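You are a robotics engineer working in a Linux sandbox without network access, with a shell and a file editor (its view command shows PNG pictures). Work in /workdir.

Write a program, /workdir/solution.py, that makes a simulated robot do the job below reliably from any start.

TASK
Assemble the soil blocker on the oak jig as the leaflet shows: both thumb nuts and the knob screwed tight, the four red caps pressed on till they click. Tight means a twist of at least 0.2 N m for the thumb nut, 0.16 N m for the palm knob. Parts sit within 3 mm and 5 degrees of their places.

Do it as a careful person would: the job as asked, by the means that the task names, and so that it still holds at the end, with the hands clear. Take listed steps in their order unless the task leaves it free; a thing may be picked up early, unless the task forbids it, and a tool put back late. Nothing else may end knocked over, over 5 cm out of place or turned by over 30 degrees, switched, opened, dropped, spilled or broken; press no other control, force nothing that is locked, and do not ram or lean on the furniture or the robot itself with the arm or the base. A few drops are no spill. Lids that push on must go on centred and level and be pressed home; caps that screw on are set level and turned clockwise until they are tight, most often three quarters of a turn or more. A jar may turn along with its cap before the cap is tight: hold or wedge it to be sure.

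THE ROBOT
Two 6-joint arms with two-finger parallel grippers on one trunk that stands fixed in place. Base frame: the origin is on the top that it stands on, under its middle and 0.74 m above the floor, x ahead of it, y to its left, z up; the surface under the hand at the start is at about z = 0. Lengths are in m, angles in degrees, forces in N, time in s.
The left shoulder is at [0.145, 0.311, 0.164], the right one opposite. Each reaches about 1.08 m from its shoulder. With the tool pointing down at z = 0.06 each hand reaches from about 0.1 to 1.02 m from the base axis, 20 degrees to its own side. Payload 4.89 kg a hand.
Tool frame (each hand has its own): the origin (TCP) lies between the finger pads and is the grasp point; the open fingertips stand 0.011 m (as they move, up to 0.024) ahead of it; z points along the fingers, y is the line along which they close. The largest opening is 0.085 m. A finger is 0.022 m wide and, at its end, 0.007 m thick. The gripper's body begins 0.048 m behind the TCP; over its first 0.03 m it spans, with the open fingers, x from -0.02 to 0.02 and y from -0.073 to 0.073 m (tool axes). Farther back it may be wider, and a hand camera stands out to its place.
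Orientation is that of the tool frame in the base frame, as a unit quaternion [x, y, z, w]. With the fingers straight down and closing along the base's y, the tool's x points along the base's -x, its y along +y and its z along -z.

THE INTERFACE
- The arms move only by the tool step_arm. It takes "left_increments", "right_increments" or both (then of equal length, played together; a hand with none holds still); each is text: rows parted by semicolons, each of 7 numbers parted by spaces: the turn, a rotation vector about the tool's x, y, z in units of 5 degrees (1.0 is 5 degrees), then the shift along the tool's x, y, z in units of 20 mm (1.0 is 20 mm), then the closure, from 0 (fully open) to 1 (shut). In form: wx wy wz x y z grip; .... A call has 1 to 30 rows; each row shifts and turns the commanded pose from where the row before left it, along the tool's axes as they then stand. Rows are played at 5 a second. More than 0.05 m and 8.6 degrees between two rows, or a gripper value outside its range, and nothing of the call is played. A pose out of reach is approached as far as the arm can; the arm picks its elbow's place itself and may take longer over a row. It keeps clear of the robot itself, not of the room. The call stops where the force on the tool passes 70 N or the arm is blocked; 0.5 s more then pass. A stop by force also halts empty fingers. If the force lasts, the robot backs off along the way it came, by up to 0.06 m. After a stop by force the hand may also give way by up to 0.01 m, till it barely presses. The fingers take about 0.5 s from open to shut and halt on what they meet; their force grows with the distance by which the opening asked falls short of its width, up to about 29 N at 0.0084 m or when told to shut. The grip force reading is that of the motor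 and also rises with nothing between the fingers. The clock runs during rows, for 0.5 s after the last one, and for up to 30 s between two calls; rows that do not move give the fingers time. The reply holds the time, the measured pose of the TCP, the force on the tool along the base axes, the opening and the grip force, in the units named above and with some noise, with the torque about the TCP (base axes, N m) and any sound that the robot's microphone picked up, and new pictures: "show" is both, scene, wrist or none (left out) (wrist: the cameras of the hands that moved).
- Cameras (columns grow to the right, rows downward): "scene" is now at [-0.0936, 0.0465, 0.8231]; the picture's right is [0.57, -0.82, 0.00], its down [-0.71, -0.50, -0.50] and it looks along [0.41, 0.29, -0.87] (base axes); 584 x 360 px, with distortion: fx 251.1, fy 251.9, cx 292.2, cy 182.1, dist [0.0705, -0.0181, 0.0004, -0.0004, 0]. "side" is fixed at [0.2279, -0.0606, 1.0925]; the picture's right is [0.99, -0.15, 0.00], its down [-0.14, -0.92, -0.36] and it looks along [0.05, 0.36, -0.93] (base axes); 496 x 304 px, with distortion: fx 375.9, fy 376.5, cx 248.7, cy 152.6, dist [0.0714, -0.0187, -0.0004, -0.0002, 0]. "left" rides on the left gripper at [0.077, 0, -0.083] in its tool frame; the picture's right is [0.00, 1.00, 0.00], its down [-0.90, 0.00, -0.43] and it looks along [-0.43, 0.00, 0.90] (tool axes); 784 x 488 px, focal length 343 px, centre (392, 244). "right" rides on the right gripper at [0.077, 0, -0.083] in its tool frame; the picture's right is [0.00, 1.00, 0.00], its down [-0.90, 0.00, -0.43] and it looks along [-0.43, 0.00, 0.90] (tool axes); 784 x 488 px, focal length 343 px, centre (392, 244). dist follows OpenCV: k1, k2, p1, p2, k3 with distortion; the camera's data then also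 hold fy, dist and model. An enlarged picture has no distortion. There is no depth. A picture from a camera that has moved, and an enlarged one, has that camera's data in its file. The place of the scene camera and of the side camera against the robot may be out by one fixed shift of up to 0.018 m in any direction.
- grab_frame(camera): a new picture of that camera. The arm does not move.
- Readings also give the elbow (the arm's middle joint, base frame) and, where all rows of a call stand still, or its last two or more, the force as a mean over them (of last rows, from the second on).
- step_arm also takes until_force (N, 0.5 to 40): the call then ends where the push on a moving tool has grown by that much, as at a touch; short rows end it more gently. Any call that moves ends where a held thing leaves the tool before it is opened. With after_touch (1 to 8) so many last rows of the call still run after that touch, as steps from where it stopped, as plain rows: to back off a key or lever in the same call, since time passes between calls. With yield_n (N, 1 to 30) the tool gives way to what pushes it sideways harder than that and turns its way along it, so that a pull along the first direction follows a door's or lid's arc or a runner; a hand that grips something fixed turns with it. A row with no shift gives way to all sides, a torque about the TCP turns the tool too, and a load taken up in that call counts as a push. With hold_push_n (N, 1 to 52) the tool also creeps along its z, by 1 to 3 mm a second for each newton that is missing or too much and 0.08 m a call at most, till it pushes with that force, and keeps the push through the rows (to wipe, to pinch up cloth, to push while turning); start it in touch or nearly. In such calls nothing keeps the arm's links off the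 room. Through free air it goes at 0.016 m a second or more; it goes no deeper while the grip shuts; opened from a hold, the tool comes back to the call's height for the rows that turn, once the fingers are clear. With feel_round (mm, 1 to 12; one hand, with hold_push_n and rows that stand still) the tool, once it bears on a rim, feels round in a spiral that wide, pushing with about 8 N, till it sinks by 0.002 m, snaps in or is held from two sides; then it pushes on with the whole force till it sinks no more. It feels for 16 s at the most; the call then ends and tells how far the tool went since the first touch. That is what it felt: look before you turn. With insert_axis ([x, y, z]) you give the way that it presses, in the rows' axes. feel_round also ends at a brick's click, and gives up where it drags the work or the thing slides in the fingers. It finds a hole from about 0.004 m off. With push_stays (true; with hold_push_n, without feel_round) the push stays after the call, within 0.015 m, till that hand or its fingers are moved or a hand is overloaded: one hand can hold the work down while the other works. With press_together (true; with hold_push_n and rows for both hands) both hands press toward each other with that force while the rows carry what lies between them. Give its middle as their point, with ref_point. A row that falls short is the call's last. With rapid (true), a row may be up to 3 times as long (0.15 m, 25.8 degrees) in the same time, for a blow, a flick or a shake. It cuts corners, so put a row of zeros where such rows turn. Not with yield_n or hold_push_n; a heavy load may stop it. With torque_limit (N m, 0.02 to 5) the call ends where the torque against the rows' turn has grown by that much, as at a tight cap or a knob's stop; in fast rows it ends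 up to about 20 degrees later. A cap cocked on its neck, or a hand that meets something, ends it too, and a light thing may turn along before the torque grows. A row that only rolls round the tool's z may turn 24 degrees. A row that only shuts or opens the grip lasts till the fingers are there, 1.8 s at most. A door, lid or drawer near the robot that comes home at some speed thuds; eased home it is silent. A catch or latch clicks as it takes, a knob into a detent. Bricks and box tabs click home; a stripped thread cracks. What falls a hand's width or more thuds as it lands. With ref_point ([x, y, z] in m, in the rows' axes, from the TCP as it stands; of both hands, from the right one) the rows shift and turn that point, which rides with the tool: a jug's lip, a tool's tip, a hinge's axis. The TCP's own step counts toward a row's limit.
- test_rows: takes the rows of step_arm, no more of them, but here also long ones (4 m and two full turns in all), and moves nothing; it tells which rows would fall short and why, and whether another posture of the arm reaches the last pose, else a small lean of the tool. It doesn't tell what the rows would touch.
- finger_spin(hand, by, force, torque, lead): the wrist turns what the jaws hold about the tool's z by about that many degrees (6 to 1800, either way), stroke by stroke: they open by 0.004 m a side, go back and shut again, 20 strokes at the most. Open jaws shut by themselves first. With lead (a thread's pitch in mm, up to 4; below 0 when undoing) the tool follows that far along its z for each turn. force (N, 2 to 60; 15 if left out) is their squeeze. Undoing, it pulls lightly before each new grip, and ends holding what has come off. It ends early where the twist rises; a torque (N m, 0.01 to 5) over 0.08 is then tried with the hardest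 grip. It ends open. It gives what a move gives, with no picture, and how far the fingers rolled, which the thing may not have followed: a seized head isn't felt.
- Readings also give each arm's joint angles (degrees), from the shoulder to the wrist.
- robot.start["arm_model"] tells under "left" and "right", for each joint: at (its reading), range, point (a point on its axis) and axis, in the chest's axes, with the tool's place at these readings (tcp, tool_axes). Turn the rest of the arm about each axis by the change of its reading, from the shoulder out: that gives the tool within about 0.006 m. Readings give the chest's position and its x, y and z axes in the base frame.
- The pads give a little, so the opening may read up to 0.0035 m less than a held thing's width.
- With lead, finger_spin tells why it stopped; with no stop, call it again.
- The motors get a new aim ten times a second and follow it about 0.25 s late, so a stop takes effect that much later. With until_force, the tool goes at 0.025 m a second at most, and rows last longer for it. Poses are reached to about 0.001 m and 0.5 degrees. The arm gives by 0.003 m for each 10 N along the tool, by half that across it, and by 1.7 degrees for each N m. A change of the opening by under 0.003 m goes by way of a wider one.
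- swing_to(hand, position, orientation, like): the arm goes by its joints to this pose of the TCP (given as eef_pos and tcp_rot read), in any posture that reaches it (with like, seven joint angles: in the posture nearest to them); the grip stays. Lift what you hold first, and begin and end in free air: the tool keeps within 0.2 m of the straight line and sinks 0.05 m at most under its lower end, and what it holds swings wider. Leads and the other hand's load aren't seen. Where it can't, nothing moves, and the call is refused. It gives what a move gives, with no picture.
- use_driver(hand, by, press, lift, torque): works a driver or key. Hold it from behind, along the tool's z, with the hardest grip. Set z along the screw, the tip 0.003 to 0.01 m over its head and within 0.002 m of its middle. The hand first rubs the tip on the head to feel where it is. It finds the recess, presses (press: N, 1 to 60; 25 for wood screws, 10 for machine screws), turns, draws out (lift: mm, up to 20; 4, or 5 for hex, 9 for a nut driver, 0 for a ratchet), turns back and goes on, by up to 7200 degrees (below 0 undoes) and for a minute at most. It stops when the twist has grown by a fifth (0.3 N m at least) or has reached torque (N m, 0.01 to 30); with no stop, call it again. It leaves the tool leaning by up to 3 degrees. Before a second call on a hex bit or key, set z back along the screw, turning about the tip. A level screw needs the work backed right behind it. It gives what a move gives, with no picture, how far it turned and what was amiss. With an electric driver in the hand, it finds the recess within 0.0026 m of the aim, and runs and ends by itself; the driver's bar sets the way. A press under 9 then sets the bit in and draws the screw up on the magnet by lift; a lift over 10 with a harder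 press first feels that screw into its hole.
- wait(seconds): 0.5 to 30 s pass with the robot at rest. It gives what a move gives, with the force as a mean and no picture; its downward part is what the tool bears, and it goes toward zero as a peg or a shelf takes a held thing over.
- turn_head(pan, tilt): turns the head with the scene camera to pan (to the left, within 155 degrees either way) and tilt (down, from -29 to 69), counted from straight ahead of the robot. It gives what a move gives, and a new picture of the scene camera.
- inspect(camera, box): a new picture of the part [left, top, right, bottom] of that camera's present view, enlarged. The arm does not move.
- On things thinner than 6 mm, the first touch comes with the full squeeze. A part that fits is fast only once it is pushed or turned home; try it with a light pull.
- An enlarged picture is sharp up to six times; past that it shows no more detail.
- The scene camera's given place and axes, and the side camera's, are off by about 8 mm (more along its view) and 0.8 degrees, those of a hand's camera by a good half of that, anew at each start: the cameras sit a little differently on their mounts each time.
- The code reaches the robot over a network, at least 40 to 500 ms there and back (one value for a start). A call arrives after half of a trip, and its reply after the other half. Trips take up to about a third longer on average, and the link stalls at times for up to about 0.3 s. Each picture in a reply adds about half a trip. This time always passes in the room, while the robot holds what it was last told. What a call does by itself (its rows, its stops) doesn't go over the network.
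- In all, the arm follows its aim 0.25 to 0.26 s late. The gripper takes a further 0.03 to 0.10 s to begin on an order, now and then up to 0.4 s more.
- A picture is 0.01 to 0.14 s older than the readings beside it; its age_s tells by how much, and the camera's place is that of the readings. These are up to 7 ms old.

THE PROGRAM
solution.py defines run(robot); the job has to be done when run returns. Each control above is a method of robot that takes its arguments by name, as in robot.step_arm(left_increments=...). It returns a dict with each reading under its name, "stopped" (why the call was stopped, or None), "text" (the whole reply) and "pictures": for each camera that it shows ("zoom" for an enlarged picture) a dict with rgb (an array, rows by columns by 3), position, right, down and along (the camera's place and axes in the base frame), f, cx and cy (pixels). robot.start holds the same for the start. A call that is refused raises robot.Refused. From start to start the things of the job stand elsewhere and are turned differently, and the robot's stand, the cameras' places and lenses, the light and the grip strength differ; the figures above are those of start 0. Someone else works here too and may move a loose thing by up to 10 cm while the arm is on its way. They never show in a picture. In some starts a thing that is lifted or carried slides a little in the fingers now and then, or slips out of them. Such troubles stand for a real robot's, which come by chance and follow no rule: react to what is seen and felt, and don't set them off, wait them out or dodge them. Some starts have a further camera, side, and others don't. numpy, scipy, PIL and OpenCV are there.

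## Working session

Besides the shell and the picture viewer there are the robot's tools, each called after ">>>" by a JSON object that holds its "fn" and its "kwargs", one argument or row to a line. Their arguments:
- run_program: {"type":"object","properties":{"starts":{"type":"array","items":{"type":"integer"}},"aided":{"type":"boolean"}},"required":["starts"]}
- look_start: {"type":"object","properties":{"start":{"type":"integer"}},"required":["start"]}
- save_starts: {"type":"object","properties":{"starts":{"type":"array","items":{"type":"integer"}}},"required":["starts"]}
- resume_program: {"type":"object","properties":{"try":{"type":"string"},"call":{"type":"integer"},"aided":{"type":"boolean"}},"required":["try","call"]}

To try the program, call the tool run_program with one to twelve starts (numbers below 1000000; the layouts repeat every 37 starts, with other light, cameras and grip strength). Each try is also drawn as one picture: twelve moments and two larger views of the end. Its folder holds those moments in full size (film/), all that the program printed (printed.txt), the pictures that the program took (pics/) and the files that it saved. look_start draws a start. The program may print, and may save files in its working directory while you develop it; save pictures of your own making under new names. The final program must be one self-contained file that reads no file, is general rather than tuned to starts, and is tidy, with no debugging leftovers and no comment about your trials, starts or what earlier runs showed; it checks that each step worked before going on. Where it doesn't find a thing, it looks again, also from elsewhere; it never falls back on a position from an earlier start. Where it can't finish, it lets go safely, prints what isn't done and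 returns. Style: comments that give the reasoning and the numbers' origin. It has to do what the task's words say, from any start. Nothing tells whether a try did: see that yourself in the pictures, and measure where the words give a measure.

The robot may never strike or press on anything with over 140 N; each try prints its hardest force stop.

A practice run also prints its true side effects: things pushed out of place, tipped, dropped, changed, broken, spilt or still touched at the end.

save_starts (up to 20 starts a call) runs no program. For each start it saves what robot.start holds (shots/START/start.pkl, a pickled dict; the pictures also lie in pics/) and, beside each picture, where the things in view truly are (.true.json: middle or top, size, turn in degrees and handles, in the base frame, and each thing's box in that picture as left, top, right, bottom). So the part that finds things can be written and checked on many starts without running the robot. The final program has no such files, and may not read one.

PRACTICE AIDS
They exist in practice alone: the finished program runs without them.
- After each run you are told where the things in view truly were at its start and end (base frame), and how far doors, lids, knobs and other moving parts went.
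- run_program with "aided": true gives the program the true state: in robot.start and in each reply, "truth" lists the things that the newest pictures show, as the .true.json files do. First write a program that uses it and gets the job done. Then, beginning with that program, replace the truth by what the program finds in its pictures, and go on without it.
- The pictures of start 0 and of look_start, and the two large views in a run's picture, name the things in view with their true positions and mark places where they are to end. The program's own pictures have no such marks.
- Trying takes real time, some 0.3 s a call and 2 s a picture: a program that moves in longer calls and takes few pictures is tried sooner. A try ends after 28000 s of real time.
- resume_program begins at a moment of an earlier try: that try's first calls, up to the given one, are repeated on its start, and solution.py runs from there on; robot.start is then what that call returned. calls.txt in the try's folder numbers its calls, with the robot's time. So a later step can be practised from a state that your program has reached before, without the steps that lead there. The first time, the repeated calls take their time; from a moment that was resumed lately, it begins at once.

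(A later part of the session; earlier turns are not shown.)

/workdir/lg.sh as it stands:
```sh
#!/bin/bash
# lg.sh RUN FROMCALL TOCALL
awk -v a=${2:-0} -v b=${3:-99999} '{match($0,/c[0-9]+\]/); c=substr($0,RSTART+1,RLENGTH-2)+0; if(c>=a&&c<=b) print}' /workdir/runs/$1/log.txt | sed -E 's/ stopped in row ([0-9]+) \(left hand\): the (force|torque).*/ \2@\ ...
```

>>> {"fn": "run_program", "kwargs": {
  "starts": [6,7,9,10,11,13,14,17],
  "aided": true
}}

```text
start 6: the program ran to its end; ended at 1620 s after 954 calls; force stops 0; side effects: none; picture: runs/043_start6/film.png
truly, at the start (base frame, m): four-cell mould middle [0.55, 0.525, 0.053], turned -86.0 degrees; guide bar middle [0.361, 0.472, 0.019], turned -85.0 degrees; press bar middle [0.421, 0.478, 0.025], turned -85.0 degrees; ejector middle [0.495, 0.304, 0.077], turned -84.0 degrees; spring middle [0.291, 0.16, 0.041], turned 97.0 degrees; ejector middle [0.575, 0.312, 0.077], turned -84.0 degrees; spring middle [0.299, 0.097, 0.041], turned 97.0 degrees; ejector middle [0.504, 0.224, 0.077], turned -84.0 degrees; spring middle [0.347, 0.167, 0.041], turned 97.0 degrees; ejector middle [0.583, 0.233, 0.077], turned -84.0 degrees; spring middle [0.355, 0.104, 0.041], turned 97.0 degrees; push cap middle [0.178, 0.146, 0.016], turned 97.0 degrees; push cap middle [0.186, 0.083, 0.016], turned 97.0 degrees; push cap middle [0.234, 0.153, 0.016], turned 97.0 degrees; push cap middle [0.242, 0.09, 0.016], turned 97.0 degrees; thumb nut middle [0.121, 0.139, 0.015], turned 97.0 degrees
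truly, at the end (base frame, m): four-cell mould middle [0.263, 0.471, 0.073], turned -91.0 degrees; guide bar middle [0.264, 0.471, 0.11], turned -91.0 degrees; press bar middle [0.264, 0.47, 0.191], turned -91.0 degrees; ejector middle [0.264, 0.547, 0.129], turned -90.0 degrees; ejector middle [0.265, 0.496, 0.129], turned -1.0 degrees; spring middle [0.263, 0.548, 0.148], turned 114.0 degrees; ejector middle [0.264, 0.445, 0.129], turned -90.0 degrees; spring middle [0.263, 0.445, 0.147], turned 99.0 degrees; ejector middle [0.263, 0.394, 0.129], turned -1.0 degrees; spring middle [0.264, 0.394, 0.147], turned 84.0 degrees; push cap middle [0.263, 0.394, 0.199], turned 97.0 degrees; push cap middle [0.264, 0.445, 0.199], turned 18.0 degrees; push cap middle [0.264, 0.547, 0.199], turned 99.0 degrees; push cap middle [0.265, 0.496, 0.199], turned 59.0 degrees; thumb nut middle [0.265, 0.591, 0.122], turned 66.0 degrees; thumb nut middle [0.261, 0.351, 0.122], turned 65.0 degrees

start 7: the program ran to its end; ended at 1614 s after 920 calls; force stops 0; side effects: none; picture: runs/043_start7/film.png
truly, at the start (base frame, m): four-cell mould middle [0.536, 0.516, 0.053], turned -106.0 degrees; guide bar middle [0.363, 0.47, 0.019], turned -90.0 degrees; press bar middle [0.423, 0.47, 0.025], turned -90.0 degrees; ejector middle [0.469, 0.312, 0.077], turned -93.0 degrees; spring middle [0.294, 0.198, 0.041], turned 80.0 degrees; ejector middle [0.549, 0.308, 0.077], turned -93.0 degrees; spring middle [0.283, 0.135, 0.041], turned 80.0 degrees; ejector middle [0.464, 0.233, 0.077], turned -93.0 degrees; spring middle [0.35, 0.188, 0.041], turned 80.0 degrees; ejector middle [0.544, 0.228, 0.077], turned -93.0 degrees; spring middle [0.339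, 0.125, 0.041], turned 80.0 degrees; push cap middle [0.181, 0.218, 0.016], turned 80.0 degrees; push cap middle [0.17, 0.155, 0.016], turned 80.0 degrees; push cap middle [0.238, 0.208, 0.016], turned 80.0 degrees; push cap middle [0.226, 0.145, 0.016], turned 80.0 degrees; thumb nut middle [0.125, 0.228, 0.015], turned 80.0 degrees
truly, at the end (base frame, m): four-cell mould middle [0.263, 0.471, 0.073], turned -91.0 degrees; guide bar middle [0.263, 0.472, 0.11], turned -91.0 degrees; press bar middle [0.264, 0.471, 0.191], turned -90.0 degrees; ejector middle [0.263, 0.548, 0.129], turned -91.0 degrees; spring middle [0.265, 0.497, 0.148], turned 80.0 degrees; ejector middle [0.264, 0.497, 0.129], turned -91.0 degrees; spring middle [0.263, 0.548, 0.148], turned 90.0 degrees; ejector middle [0.264, 0.446, 0.129], turned -91.0 degrees; spring middle [0.263, 0.445, 0.147], turned 19.0 degrees; ejector middle [0.263, 0.394, 0.129], turned -91.0 degrees; spring middle [0.263, 0.394, 0.147], turned 68.0 degrees; push cap middle [0.263, 0.548, 0.199], turned 111.0 degrees; push cap middle [0.264, 0.446, 0.199], turned 20.0 degrees; push cap middle [0.263, 0.394, 0.199], turned 120.0 degrees; push cap middle [0.264, 0.497, 0.199], turned 37.0 degrees; thumb nut middle [0.261, 0.351, 0.122], turned 46.0 degrees

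start 9: the program ran to its end; ended at 1962 s after 1229 calls; force stops 0; side effects: none; picture: runs/043_start9/film.png
truly, at the start (base frame, m): four-cell mould middle [0.533, 0.509, 0.053], turned -102.0 degrees; guide bar middle [0.373, 0.458, 0.019], turned -87.0 degrees; press bar middle [0.432, 0.462, 0.025], turned -87.0 degrees; ejector middle [0.52, 0.316, 0.077], turned -96.0 degrees; spring middle [0.359, 0.178, 0.041], turned 92.0 degrees; ejector middle [0.6, 0.308, 0.077], turned -96.0 degrees; spring middle [0.361, 0.114, 0.041], turned 92.0 degrees; ejector middle [0.512, 0.236, 0.077], turned -96.0 degrees; spring middle [0.416, 0.18, 0.041], turned 92.0 degrees; ejector middle [0.592, 0.228, 0.077], turned -96.0 degrees; spring middle [0.418, 0.116, 0.041], turned 92.0 degrees; push cap middle [0.246, 0.175, 0.016], turned 92.0 degrees; push cap middle [0.247, 0.111, 0.016], turned 92.0 degrees; push cap middle [0.303, 0.177, 0.016], turned 92.0 degrees; push cap middle [0.304, 0.113, 0.016], turned 92.0 degrees; thumb nut middle [0.189, 0.174, 0.015], turned 92.0 degrees
truly, at the end (base frame, m): four-cell mould middle [0.263, 0.47, 0.073], turned -91.0 degrees; guide bar middle [0.263, 0.47, 0.11], turned -91.0 degrees; press bar middle [0.264, 0.47, 0.191], turned -92.0 degrees; ejector middle [0.264, 0.496, 0.129], turned -90.0 degrees; ejector middle [0.263, 0.393, 0.129], turned 179.0 degrees; spring middle [0.264, 0.393, 0.148], turned 95.0 degrees; ejector middle [0.265, 0.547, 0.129], turned -91.0 degrees; spring middle [0.265, 0.547, 0.148], turned 105.0 degrees; ejector middle [0.264, 0.444, 0.129], turned 180.0 degrees; push cap middle [0.264, 0.444, 0.199], turned 1.0 degrees; push cap middle [0.266,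 0.547, 0.199], turned 91.0 degrees; push cap middle [0.263, 0.393, 0.199], turned 101.0 degrees; push cap middle [0.264, 0.496, 0.199], turned 62.0 degrees; thumb nut middle [0.261, 0.35, 0.122], turned 41.0 degrees; thumb nut middle [0.265, 0.59, 0.122], turned 1.0 degrees; palm knob middle [0.264, 0.47, 0.213], turned 78.0 degrees
thumb nut 1: it does not go onto its seat
thumb nut 1: it slipped from the fingers
thumb nut 2: it slipped from the fingers

start 10: the program ran to its end; ended at 1676 s after 911 calls; force stops 0; side effects: none; picture: runs/043_start10/film.png
truly, at the start (base frame, m): four-cell mould middle [0.546, 0.498, 0.053], turned -97.0 degrees; guide bar middle [0.373, 0.51, 0.019], turned -101.0 degrees; press bar middle [0.432, 0.498, 0.025], turned -101.0 degrees; ejector middle [0.465, 0.304, 0.077], turned -88.0 degrees; spring middle [0.309, 0.195, 0.041], turned 68.0 degrees; ejector middle [0.545, 0.307, 0.077], turned -88.0 degrees; spring middle [0.284, 0.135, 0.041], turned 68.0 degrees; ejector middle [0.469, 0.224, 0.077], turned -88.0 degrees; spring middle [0.362, 0.173, 0.041], turned 68.0 degrees; ejector middle [0.549, 0.227, 0.077], turned -88.0 degrees; spring middle [0.337, 0.114, 0.041], turned 68.0 degrees; push cap middle [0.204, 0.238, 0.016], turned 68.0 degrees; push cap middle [0.179, 0.179, 0.016], turned 68.0 degrees; push cap middle [0.256, 0.216, 0.016], turned 68.0 degrees; push cap middle [0.232, 0.157, 0.016], turned 68.0 degrees; thumb nut middle [0.151, 0.26, 0.015], turned 68.0 degrees
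truly, at the end (base frame, m): four-cell mould middle [0.263, 0.47, 0.073], turned -90.0 degrees; guide bar middle [0.264, 0.47, 0.11], turned -90.0 degrees; press bar middle [0.264, 0.471, 0.191], turned -92.0 degrees; ejector middle [0.265, 0.547, 0.129], turned -91.0 degrees; spring middle [0.264, 0.446, 0.147], turned 68.0 degrees; ejector middle [0.264, 0.445, 0.129], turned -90.0 degrees; spring middle [0.263, 0.495, 0.147], turned 67.0 degrees; ejector middle [0.264, 0.495, 0.129], turned -90.0 degrees; spring middle [0.263, 0.393, 0.148], turned 58.0 degrees; ejector middle [0.263, 0.393, 0.129], turned -90.0 degrees; spring middle [0.265, 0.547, 0.148], turned 81.0 degrees; push cap middle [0.265, 0.547, 0.199], turned 47.0 degrees; push cap middle [0.264, 0.495, 0.199], turned 7.0 degrees; push cap middle [0.263, 0.393, 0.199], turned 67.0 degrees; push cap middle [0.264, 0.445, 0.199], turned -23.0 degrees; thumb nut middle [0.262, 0.35, 0.122], turned -21.0 degrees

start 11: the program ran to its end; ended at 1995 s after 1130 calls; force stops 0; side effects: none; picture: runs/043_start11/film.png
truly, at the start (base frame, m): four-cell mould middle [0.551, 0.51, 0.053], turned -80.0 degrees; guide bar middle [0.395, 0.505, 0.019], turned -85.0 degrees; press bar middle [0.455, 0.51, 0.025], turned -85.0 degrees; ejector middle [0.447, 0.313, 0.077], turned -94.0 degrees; spring middle [0.402, 0.136, 0.041], turned 89.0 degrees; ejector middle [0.527, 0.307, 0.077], turned -94.0 degrees; spring middle [0.401, 0.072, 0.041], turned 89.0 degrees; ejector middle [0.441, 0.233, 0.077], turned -94.0 degrees; spring middle [0.459, 0.135, 0.041], turned 89.0 degrees; ejector middle [0.521, 0.227, 0.077], turned -94.0 degrees; spring middle [0.458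, 0.071, 0.041], turned 89.0 degrees; push cap middle [0.288, 0.138, 0.016], turned 89.0 degrees; push cap middle [0.287, 0.074, 0.016], turned 89.0 degrees; push cap middle [0.345, 0.137, 0.016], turned 89.0 degrees; push cap middle [0.344, 0.073, 0.016], turned 89.0 degrees; thumb nut middle [0.231, 0.139, 0.015], turned 89.0 degrees
truly, at the end (base frame, m): four-cell mould middle [0.263, 0.469, 0.073], turned -91.0 degrees; guide bar middle [0.263, 0.47, 0.11], turned -91.0 degrees; press bar middle [0.263, 0.47, 0.191], turned -91.0 degrees; ejector middle [0.263, 0.547, 0.129], turned -91.0 degrees; spring middle [0.262, 0.445, 0.147], turned 89.0 degrees; ejector middle [0.264, 0.495, 0.129], turned -90.0 degrees; spring middle [0.264, 0.495, 0.147], turned 89.0 degrees; ejector middle [0.261, 0.444, 0.129], turned -91.0 degrees; spring middle [0.262, 0.393, 0.148], turned 76.0 degrees; ejector middle [0.263, 0.393, 0.129], turned -91.0 degrees; spring middle [0.263, 0.547, 0.148], turned 28.0 degrees; push cap middle [0.261, 0.444, 0.199], turned 129.0 degrees; push cap middle [0.264, 0.547, 0.199], turned 46.0 degrees; push cap middle [0.262, 0.393, 0.199], turned 139.0 degrees; push cap middle [0.264, 0.495, 0.199], turned 29.0 degrees; thumb nut middle [0.265, 0.589, 0.122], turned 54.0 degrees

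start 13: the program ran to its end; ended at 2030 s after 1175 calls; force stops 0; side effects: none; picture: runs/043_start13/film.png
truly, at the start (base frame, m): four-cell mould middle [0.531, 0.527, 0.053], turned -88.0 degrees; guide bar middle [0.377, 0.532, 0.019], turned -96.0 degrees; press bar middle [0.437, 0.526, 0.025], turned -96.0 degrees; ejector middle [0.461, 0.322, 0.077], turned -92.0 degrees; spring middle [0.402, 0.151, 0.041], turned 93.0 degrees; ejector middle [0.541, 0.319, 0.077], turned -92.0 degrees; spring middle [0.405, 0.087, 0.041], turned 93.0 degrees; ejector middle [0.457, 0.243, 0.077], turned -92.0 degrees; spring middle [0.459, 0.154, 0.041], turned 93.0 degrees; ejector middle [0.537, 0.239, 0.077], turned -92.0 degrees; spring middle [0.462, 0.09, 0.041], turned 93.0 degrees; push cap middle [0.288, 0.144, 0.016], turned 93.0 degrees; push cap middle [0.292, 0.08, 0.016], turned 93.0 degrees; push cap middle [0.345, 0.148, 0.016], turned 93.0 degrees; push cap middle [0.348, 0.084, 0.016], turned 93.0 degrees; thumb nut middle [0.231, 0.141, 0.015], turned 93.0 degrees
truly, at the end (base frame, m): four-cell mould middle [0.263, 0.469, 0.073], turned -91.0 degrees; guide bar middle [0.264, 0.47, 0.11], turned -91.0 degrees; press bar middle [0.263, 0.471, 0.191], turned -90.0 degrees; ejector middle [0.263, 0.547, 0.129], turned -91.0 degrees; spring middle [0.262, 0.393, 0.148], turned 76.0 degrees; ejector middle [0.264, 0.496, 0.129], turned -91.0 degrees; spring middle [0.264, 0.496, 0.147], turned 95.0 degrees; ejector middle [0.264, 0.445, 0.129], turned -91.0 degrees; spring middle [0.264, 0.445, 0.147], turned 93.0 degrees; ejector middle [0.263, 0.393, 0.129], turned -91.0 degrees; spring middle [0.262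, 0.548, 0.147], turned 93.0 degrees; push cap middle [0.263, 0.393, 0.199], turned 93.0 degrees; push cap middle [0.264, 0.445, 0.199], turned 133.0 degrees; push cap middle [0.263, 0.547, 0.199], turned 23.0 degrees; push cap middle [0.264, 0.496, 0.199], turned 63.0 degrees; thumb nut middle [0.265, 0.589, 0.122], turned 58.0 degrees

start 14: the program ran to its end; ended at 1832 s after 993 calls; force stops 0; side effects: none; picture: runs/043_start14/film.png
truly, at the start (base frame, m): four-cell mould middle [0.535, 0.526, 0.053], turned -75.0 degrees; guide bar middle [0.355, 0.5, 0.019], turned -94.0 degrees; press bar middle [0.415, 0.497, 0.025], turned -94.0 degrees; ejector middle [0.523, 0.303, 0.077], turned -91.0 degrees; spring middle [0.322, 0.211, 0.041], turned 102.0 degrees; ejector middle [0.603, 0.302, 0.077], turned -91.0 degrees; spring middle [0.336, 0.148, 0.041], turned 102.0 degrees; ejector middle [0.522, 0.223, 0.077], turned -91.0 degrees; spring middle [0.378, 0.223, 0.041], turned 102.0 degrees; ejector middle [0.602, 0.222, 0.077], turned -91.0 degrees; spring middle [0.392, 0.16, 0.041], turned 102.0 degrees; push cap middle [0.211, 0.187, 0.016], turned 102.0 degrees; push cap middle [0.225, 0.124, 0.016], turned 102.0 degrees; push cap middle [0.267, 0.199, 0.016], turned 102.0 degrees; push cap middle [0.28, 0.136, 0.016], turned 102.0 degrees; thumb nut middle [0.155, 0.174, 0.015], turned 102.0 degrees
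truly, at the end (base frame, m): four-cell mould middle [0.263, 0.47, 0.073], turned -91.0 degrees; guide bar middle [0.263, 0.47, 0.11], turned -91.0 degrees; press bar middle [0.264, 0.469, 0.191], turned -92.0 degrees; ejector middle [0.265, 0.547, 0.129], turned -90.0 degrees; spring middle [0.266, 0.547, 0.148], turned 54.0 degrees; ejector middle [0.264, 0.445, 0.129], turned 180.0 degrees; spring middle [0.263, 0.495, 0.147], turned 53.0 degrees; ejector middle [0.264, 0.496, 0.129], turned -90.0 degrees; spring middle [0.263, 0.393, 0.148], turned 86.0 degrees; ejector middle [0.262, 0.393, 0.129], turned 180.0 degrees; spring middle [0.264, 0.444, 0.147], turned 102.0 degrees; push cap middle [0.262, 0.393, 0.199], turned 113.0 degrees; push cap middle [0.266, 0.547, 0.199], turned 71.0 degrees; push cap middle [0.264, 0.445, 0.199], turned 23.0 degrees; push cap middle [0.264, 0.496, 0.199], turned 63.0 degrees; thumb nut middle [0.265, 0.59, 0.122], turned 83.0 degrees
knob 1: it slipped from the fingers

start 17: the program ran to its end; ended at 1590 s after 926 calls; force stops 0; side effects: none; picture: runs/043_start17/film.png
truly, at the start (base frame, m): four-cell mould middle [0.518, 0.522, 0.053], turned -99.0 degrees; guide bar middle [0.349, 0.528, 0.019], turned -89.0 degrees; press bar middle [0.409, 0.529, 0.025], turned -89.0 degrees; ejector middle [0.491, 0.318, 0.077], turned -94.0 degrees; spring middle [0.329, 0.24, 0.041], turned 95.0 degrees; ejector middle [0.571, 0.312, 0.077], turned -94.0 degrees; spring middle [0.335, 0.176, 0.041], turned 95.0 degrees; ejector middle [0.485, 0.238, 0.077], turned -94.0 degrees; spring middle [0.386, 0.245, 0.041], turned 95.0 degrees; ejector middle [0.565, 0.232, 0.077], turned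 -94.0 degrees; spring middle [0.391, 0.181, 0.041], turned 95.0 degrees; push cap middle [0.215, 0.23, 0.016], turned 95.0 degrees; push cap middle [0.221, 0.166, 0.016], turned 95.0 degrees; push cap middle [0.272, 0.235, 0.016], turned 95.0 degrees; push cap middle [0.278, 0.171, 0.016], turned 95.0 degrees; thumb nut middle [0.159, 0.225, 0.015], turned 95.0 degrees
truly, at the end (base frame, m): four-cell mould middle [0.263, 0.47, 0.073], turned -91.0 degrees; guide bar middle [0.263, 0.471, 0.11], turned -91.0 degrees; press bar middle [0.263, 0.469, 0.191], turned -91.0 degrees; ejector middle [0.263, 0.547, 0.129], turned -91.0 degrees; spring middle [0.262, 0.444, 0.147], turned 96.0 degrees; ejector middle [0.263, 0.496, 0.129], turned 179.0 degrees; spring middle [0.263, 0.496, 0.147], turned 95.0 degrees; ejector middle [0.262, 0.445, 0.129], turned -90.0 degrees; spring middle [0.262, 0.547, 0.148], turned 93.0 degrees; ejector middle [0.263, 0.393, 0.129], turned -91.0 degrees; spring middle [0.262, 0.394, 0.148], turned 89.0 degrees; push cap middle [0.263, 0.547, 0.199], turned 96.0 degrees; push cap middle [0.263, 0.496, 0.199], turned 46.0 degrees; push cap middle [0.262, 0.445, 0.199], turned 136.0 degrees; push cap middle [0.263, 0.393, 0.199], turned 95.0 degrees; thumb nut middle [0.261, 0.35, 0.122], turned 66.0 degrees
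```

```bash
cd /workdir; for s in 6 7 9 10 11 13 14 17; do echo "== $s $(tail -1 runs/043_start$s/log.txt)"; grep -E "click (True|False)" runs/043_start$s/log.txt | tail -5 | sed -E 's/.*click //' | tr '\n' ' '; echo; awk '/\] tighten/{n=$0} /stroke/{l3=l2;l2=l1;l1=$0} /-> .*true/{ if(n!=""){print substr($0,16,190); n=""}}' runs/043_start$s/log.txt | sed -E 's/ +/ /g'; grep -cE " ! " runs/043_start$s/log.txt; done
```

```text
== 6 [  1620 c954] end cpu 209.585517736
True True True True False 
 -> 0.20 0.15 0.10 0.06 -0.06 -0.01 -0.12 -0.11 0.17 0.33[261.9 590.8 115. ] y0.1 t0.0 true [265. 591. 122.] foot 115 y65.0 t0
 -> 0.16 0.09 0.06 0.11 -0.00 -0.08 -0.02 -0.09 0.16 0.23 0.32[261.6 350.5 115. ] y-0.1 t0.0 true [265. 591. 122.] foot 115 y66.0 t0
0
== 7 [  1614 c920] end cpu 224.55411847
True True True True False 
 -> 0.34[262.8 590.4 115. ] y0.2 t0.0 true [125. 228. 15.] foot 8 y80.0 t0
 -> -0.04 0.07 0.34[262. 350.8 115. ] y-0.4 t0.0 true [261. 351. 122.] foot 115 y46.0 t0
0
== 9 [  1962 c1229] end cpu 250.282166849
True True True True False 
 -> 0.35[263.6 590.6 115. ] y9.8 t0.0 true [189. 174. 15.] foot 8 y92.0 t0
 -> 0.07 0.30[261.2 350.5 115. ] y-20.2 t0.0 true [261. 350. 122.] foot 115 y41.0 t0
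6
== 10 [  1676 c911] end cpu 208.269685655
True True True True False 
 -> 0.21 0.20 0.34[262.2 590.6 115. ] y0.4 t0.0 true [151. 260. 15.] foot 8 y68.0 t0
 -> 0.18 0.08 0.12 0.16 -0.01 -0.01 -0.08 0.08 0.31[262.9 349.8 115. ] y-60.1 t0.0 true [263. 350. 122.] foot 115 y-21.0 t0
0
== 11 [  1994 c1130] end cpu 210.917795707
True True True True False 
 -> 0.18 0.16 0.22 0.10 0.10 0.03 0.03 0.02 -0.03 -0.07 -0.05 -0.02 0.17 0.26 0.25 0.20 0.24 0.18 0.17[262.9 590.8 115. ] y-0.0 t0.0 true [265. 590. 122.] foot 115 y53.0 t0
 -> 0.25 0.16 0.21 0.24 0.22 0.12 0.11 0.10 0.03 0.11 -0.03 0.06 -0.05 -0.09 -0.09 -0.00 0.28 0.25 0.24 0.28 0.20 0.05 0.13 0.15 0.09 0.09 0.03 -0.03 -0.05 -0.05 -0.07 0.11 0.22 0.27 0.24 0.
0
== 13 [  2030 c1175] end cpu 215.946099619
True True True True False 
 -> 0.22 0.19 0.14 0.10 0.02 0.03 -0.00 -0.03 -0.08 -0.09 0.10 0.24 0.25 0.23 0.21 0.16 0.15 0.11[264.5 589.8 115. ] y0.1 t0.0 true [265. 590. 122.] foot 115 y58.0 t0
 -> 0.28 0.24 0.26 0.25 0.23 0.20 0.11 0.07 0.11 -0.02 0.06 0.02 -0.04 -0.09 0.06 0.25 0.23 0.25 0.17 0.23 0.18 0.14 0.10 0.03 0.02 0.06 -0.01 -0.05 -0.08 -0.02 0.15 0.28 0.21 0.15 0.17 0.14
0
== 14 [  1832 c993] end cpu 236.839572285
True True True True False 
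 -> -0.12 0.05 0.23 0.31[263.6 590.7 115. ] y0.2 t0.0 true [265. 591. 122.] foot 115 y83.0 t0
 -> 0.12 0.10 0.11 -0.00 -0.04 -0.13 0.11 0.20 0.38[261.6 350.2 115. ] y-9.4 t0.0 true [265. 590. 122.] foot 115 y83.0 t0
2
== 17 [  1590 c926] end cpu 215.036041822
True True True True False 
 -> 0.26 0.16 0.18 0.02 -0.00 -0.08 -0.09 -0.13 0.09 0.19 0.33[262. 590.3 115. ] y-0.0 t0.0 true [159. 225. 15.] foot 8 y95.0 t0
 -> 0.30[261. 350.4 115. ] y-0.2 t0.0 true [261. 351. 122.] foot 115 y66.0 t0
0
```

```bash
cd /workdir; a=$(grep -m1 "step thumb nut 0" runs/043_start9/log.txt | sed -E 's/.* c([0-9]+)\].*/\1/'); W=200 ./lg.sh 043_start9 $a 9999 | grep -vE "settle|stroke |test:" | head -90
```

```text
[ 373 c253] fit measure guide bar v47 q0.95 [263.9 469.9 105.3] y90.0 t0.0 d[-0.3 0.5 0.3] true [264. 470. 110.] foot 105 y-90.0 t0
[ 373 c253] step thumb nut 0
[ 373 c254] fit measure mould v48 q0.91 [263.9 469.3 19.8] y-89.9 t0.0 d[ 0. 0.3 -0.2] true [264. 469. 73.] foot 20 y-90.0 t0
[ 373 c256] grip [-0. 0. 45.] (0, 45, 0, 0.005) open 0.040 cpu 142 rss 310
[ 384 c261] fit close_in thumb nut v49 q0.97 [190.2 110. 8.3] y0.5 t0.0 d[-0.1 -0. 0. ] true [189. 174. 15.] foot 8 y92.0 t0
[ 384 c261] pick thumb nut
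[ 391 c267] fit refit thumb nut v50 q0.96 [190.7 109.2 38. ] y0.3 t0.1 d[-0.3 -0. 0. ] true [189. 174. 15.] foot 8 y92.0 t0
[ 391 c267] held True slid [-0.3 -0. 0. ] turn [-0. 0. 0.]
[ 391 c267] -> True tool [ 0.4 -0. 45. ] kind (0, 45, 0, 0.005) w 0.0262
[ 391 c267] insert thumb nut
[ 401 c272] fit refit thumb nut v51 q0.96 [263.2 589.3 148. ] y0.0 t0.0 d[-0.2 -0. 0. ] true [189. 174. 15.] foot 8 y92.0 t0
[ 401 c272] held True slid [-0.2 -0. 0. ] turn [-0. 0. 0.]
[ 414 c284] step: [272.2 589.9 153.3] [-0.3, -0.9, 0.8] 0.0262 force@6
[ 416 c286] fit refit thumb nut v52 q0.93 [264.1 589.8 133.1] y0.1 t0.0 d[-0.2 -0. 0. ] true [189. 174. 15.] foot 8 y92.0 t0
[ 416 c286] held True slid [-0.2 -0. 0. ] turn [-0. 0. 0.1]
[ 428 c298] step: [273.7 590.6 153.8] [1.6, 0.4, 1.1] 0.0262 force@5
[ 430 c300] fit refit thumb nut v53 q0.93 [264.8 590.7 135.5] y0.6 t0.0 d[-0.2 -0.1 0. ] true [189. 174. 15.] foot 8 y92.0 t0
[ 430 c300] held True slid [-0.2 -0.1 0. ] turn [-0. 0. 0.6]
[ 435 c305] step: [273.3 588.9 152.3] [0.1, -0.2, -0.5] 0.0262 force@6
[ 437 c307] fit refit thumb nut v54 q0.89 [265.3 588.9 134.4] y-0.5 t0.0 d[-0.3 -0. 0. ] true [189. 174. 15.] foot 8 y92.0 t0
[ 437 c307] held True slid [-0.3 -0. 0. ] turn [-0. 0. 0.]
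[ 444 c314] step: [271.8 589.8 153.8] [-0.4, 0.0, 0.4] 0.0262 force@4
[ 445 c316] fit refit thumb nut v55 q0.92 [262.8 589.6 135. ] y0.2 t0.0 d[-0.2 -0. 0. ] true [189. 174. 15.] foot 8 y92.0 t0
[ 445 c316] held True slid [-0.2 -0. 0. ] turn [-0. 0. 0.2]
[ 452 c322] step: [272.5 590.2 153.3] [0.5, -0.5, 0.5] 0.0262 force@5
[ 454 c324] fit refit thumb nut v56 q0.89 [263.9 589.8 134.3] y0.1 t0.0 d[-0.3 -0. 0. ] true [189. 174. 15.] foot 8 y92.0 t0
[ 454 c324] held True slid [-0.3 -0. 0. ] turn [-0. 0. 0.1]
[ 457 c327] step: [272.2 588.7 153.4] [-0.2, 0.5, -0.3] 0.0262 force@4
[ 459 c329] fit refit thumb nut v57 q0.89 [263.1 588.4 134.9] y0.6 t0.0 d[-0.2 -0. 0. ] true [189. 174. 15.] foot 8 y92.0 t0
[ 459 c329] held True slid [-0.2 -0. 0. ] turn [-0. 0. 0.6]
[ 470 c339] step: [275.1 591.5 153.8] [0.4, 0.5, 0.4] 0.0257 force@5
[ 471 c341] fit refit thumb nut v58 q0.92 [266. 591.1 135.8] y-0.3 t0.0 d[ 0.3 -0.1 0. ] true [189. 174. 15.] foot 8 y92.0 t0
[ 471 c341] held True slid [ 0.3 -0.1 0. ] turn [-0. 0. 0.3]
[ 483 c353] step: [271.9 588.9 152.7] [0.1, 0.7, -0.5] 0.0257 force@6
[ 485 c355] fit refit thumb nut v59 q0.93 [262.1 587.7 135.6] y-0.4 t0.0 d[ 0.2 -0.1 0. ] true [189. 174. 15.] foot 8 y92.0 t0
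[ 485 c355] held True slid [ 0.2 -0.1 0. ] turn [0. 0. 0.1]
[ 492 c361] step: [274.7 588. 153.4] [0.4, -0.6, 0.9] 0.0257 force@4
[ 493 c363] fit refit thumb nut v60 q0.96 [266.6 587.8 134.2] y-0.1 t0.0 d[ 0.2 -0.1 0. ] true [189. 174. 15.] foot 8 y92.0 t0
[ 493 c363] held True slid [ 0.2 -0.1 0. ] turn [ 0. 0. -0.1]
[ 506 c375] step: [272.3 590.5 153.3] [0.8, -0.7, 0.8] 0.0257 force@5
[ 507 c376] ! insert Setback('it does not go onto its seat')
[ 507 c376] ! step Setback('it does not go onto its seat')
[ 507 c376] set_down thumb nut
[ 517 c380] step: [537.4 502.5 28.6] [0.1, 0.2, 1.2] 0.0257 force@18
[ 520 c382] examine thumb nut
[ 535 c394] -> True v63 q0.90 mid [531.9 508.8 6.7] t0.0 true [189. 174. 15.] foot 8 y92.0 t0
[ 535 c394] step thumb nut 0
[ 544 c398] fit measure mould v64 q0.86 [264.2 469.6 19.8] y-90.0 t0.0 d[ 0.3 0.2 -0.2] true [264. 470. 73.] foot 20 y-90.0 t0
[ 544 c400] grip [-45. -0. 45.] (0, 45, 0, 0.005) open 0.040 cpu 154 rss 310
[ 553 c404] fit close_in thumb nut v65 q0.99 [532.2 508.9 -0.3] y-0.2 t0.0 d[ 0.3 0. -0. ] true [189. 174. 15.] foot 8 y92.0 t0
[ 553 c404] pick thumb nut
[ 562 c410] ! pick Dropped()
[ 562 c410] ! step Dropped()
[ 565 c412] step thumb nut 0
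[ 571 c416] fit measure mould v66 q0.91 [263.9 469.6 19.7] y-89.9 t0.0 d[-0.2 -0. -0.3] true [264. 470. 73.] foot 20 y-90.0 t0
[ 571 c416] search thumb nut
[ 593 c432] take_stock 
[ 593 c432] -> jig [262.5 470.4 0. ] y90.1 t0.0 mould:0 ejector:0 guide bar:0 thumb nut:2 spring:4 press bar:1 cap:4 knob:1
[ 593 c432] examine thumb nut
[ 610 c444] -> True v73 q0.91 mid [533.2 508.3 6.9] t0.0 true [189. 174. 15.] foot 8 y92.0 t0
[ 610 c444] -> ['[533.2 508.3 -0.1] y2.8 t0.0', '[188.5 173.7 8.3] y0.1 t0.0']
[ 610 c446] grip [45. 0. 45.] (0, 45, 0, 0.005) open 0.040 cpu 164 rss 310
[ 620 c450] fit close_in thumb nut v74 q0.99 [533.2 508.5 -0.1] y3.4 t0.1 d[-0. 0.2 -0. ] true [189. 174. 15.] foot 8 y92.0 t0
[ 620 c450] pick thumb nut
[ 629 c457] fit refit thumb nut v75 q0.92 [530.7 507.8 30.8] y46.0 t0.2 d[-0.8 -1. 0. ] true [189. 174. 15.] foot 8 y92.0 t0
[ 629 c457] held True slid [-1.3 -0.1 0. ] turn [-0. 0. 0.]
[ 629 c457] -> True tool [45.6 -0. 45.1] kind (0, 45, 0, 0.005) w 0.0239
[ 629 c457] insert thumb nut
[ 634 c462] fit refit thumb nut v76 q0.92 [264.3 591.4 150.6] y9.8 t0.0 d[-1.2 -0.2 0. ] true [189. 174. 15.] foot 8 y92.0 t0
[ 634 c462] held True slid [-1.2 -0. 0. ] turn [ 0. 0. -0.1]
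[ 641 c467] step: [274.5 591.7 150.2] [1.0, 0.3, -0.2] 0.0239 force@5
[ 642 c469] fit refit thumb nut v77 q0.91 [263.3 590. 134.6] y9.9 t0.1 d[-1.2 -0.2 0. ] true [189. 174. 15.] foot 8 y92.0 t0
[ 642 c469] held True slid [-1.2 -0. 0. ] turn [-0. 0. -0.1]
[ 652 c478] step: [275.1 591.1 146.8] [0.3, 0.7, 0.4] 0.0239 force@8
[ 652 c478] -> tool [10. -0.3 45.1] off [-0.2 -0.7 -0.6] click False
[ 660 c484] fit measure thumb nut v78 q0.95 [263.8 588.9 121.1] y9.8 t0.0 d[0.2 0. 0.1] true [189. 174. 15.] foot 8 y92.0 t0
[ 660 c484] tighten thumb nut
[ 660 c484] strokes thumb nut
[ 660 c490] -> (80, np.int64(24), np.int64(-30))
[ 977 c641] step: [276.2 589.7 132. ] [-1.3, -1.0, -0.1] 0.024 torque@6
[ 992 c652] -> 0.35[263.6 590.6 115. ] y9.8 t0.0 true [189. 174. 15.] foot 8 y92.0 t0
[ 992 c652] step thumb nut 1
[ 997 c656] fit measure mould v79 q0.86 [262.3 471. 19.7] y-90.5 t0.0 d[-1.6 1.4 -0.3] true [263. 471. 73.] foot 20 y-91.0 t0
[ 997 c659] grip [ 0. 0. 45.] (0, 45, 0, 0.005) open 0.040 cpu 172 rss 310
[ 1007 c663] fit close_in thumb nut v80 q0.99 [188.4 173.8 8.3] y0.6 t0.0 d[-0.1 0.1 0. ] true [189. 174. 15.] foot 8 y92.0 t0
[ 1007 c663] pick thumb nut
[ 1017 c670] ! pick Dropped()
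[ 1017 c670] ! step Dropped()
[ 1019 c672] step thumb nut 1
[ 1026 c676] fit measure mould v81 q0.86 [262.3 470.6 19.7] y-90.5 t0.0 d[ 0. -0.4 -0.3] true [263. 471. 73.] foot 20 y-91.0 t0
```

```bash
cd /workdir; ls; wc -l src/*.py; ls runs | tail -20
```

```text
ba0.py
dev.py
dl.sh
e1.py
e10.py
e11.py
e12.py
e13.py
e14.py
e2.py
e20.py
e21.py
e22.py
e23.py
e24.py
e25.py
e3.py
e30.py
e31.py
e32.py
e33.py
e34.py
e35.py
e4.py
e40.py
e5.py
e6.py
e7.py
e7b.py
e8.py
e9.py
ed.py
exp_common.py
fit1.py
h1.py
harness.py
lg.sh
lib0.py
lib1.py
mk.sh
mon.sh
montage.py
pics
res.py
resume_state.py
runs
shots
showD.py
solution.py
src
src_036plus
src_037
src_038
src_043
start0
t1.py
t10.py
t11.py
t12.py
t13.py
t14.py
t15.py
t2.py
t20.py
t21.py
t22.py
t23.py
t3.py
t30.py
t31.py
t32.py
t33.py
t34.py
t35.py
t36.py
t37.py
t38.py
t4.py
t40.py
t41.py
t42.py
t43.py
t44.py
t45.py
t46.py
t5.py
t6.py
t7.py
t8.py
t9.py
trace.py
v
x1.py
x2.py
x3.py
   13 src/0_head.py
  106 src/a_geometry.py
  218 src/b_shapes.py
  139 src/c_camera.py
  113 src/d_fit.py
  231 src/e_scan.py
  159 src/f_hand.py
  116 src/g_parts.py
  200 src/h_plan.py
  628 src/i_job.py
 1923 total
040_start0
040_start12
040_start17
040_start3
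041_start0
041_start12
041_start17
041_start3
042_start0
042_start12
042_start17
042_start3
043_start10
043_start11
043_start13
043_start14
043_start17
043_start6
043_start7
043_start9
```

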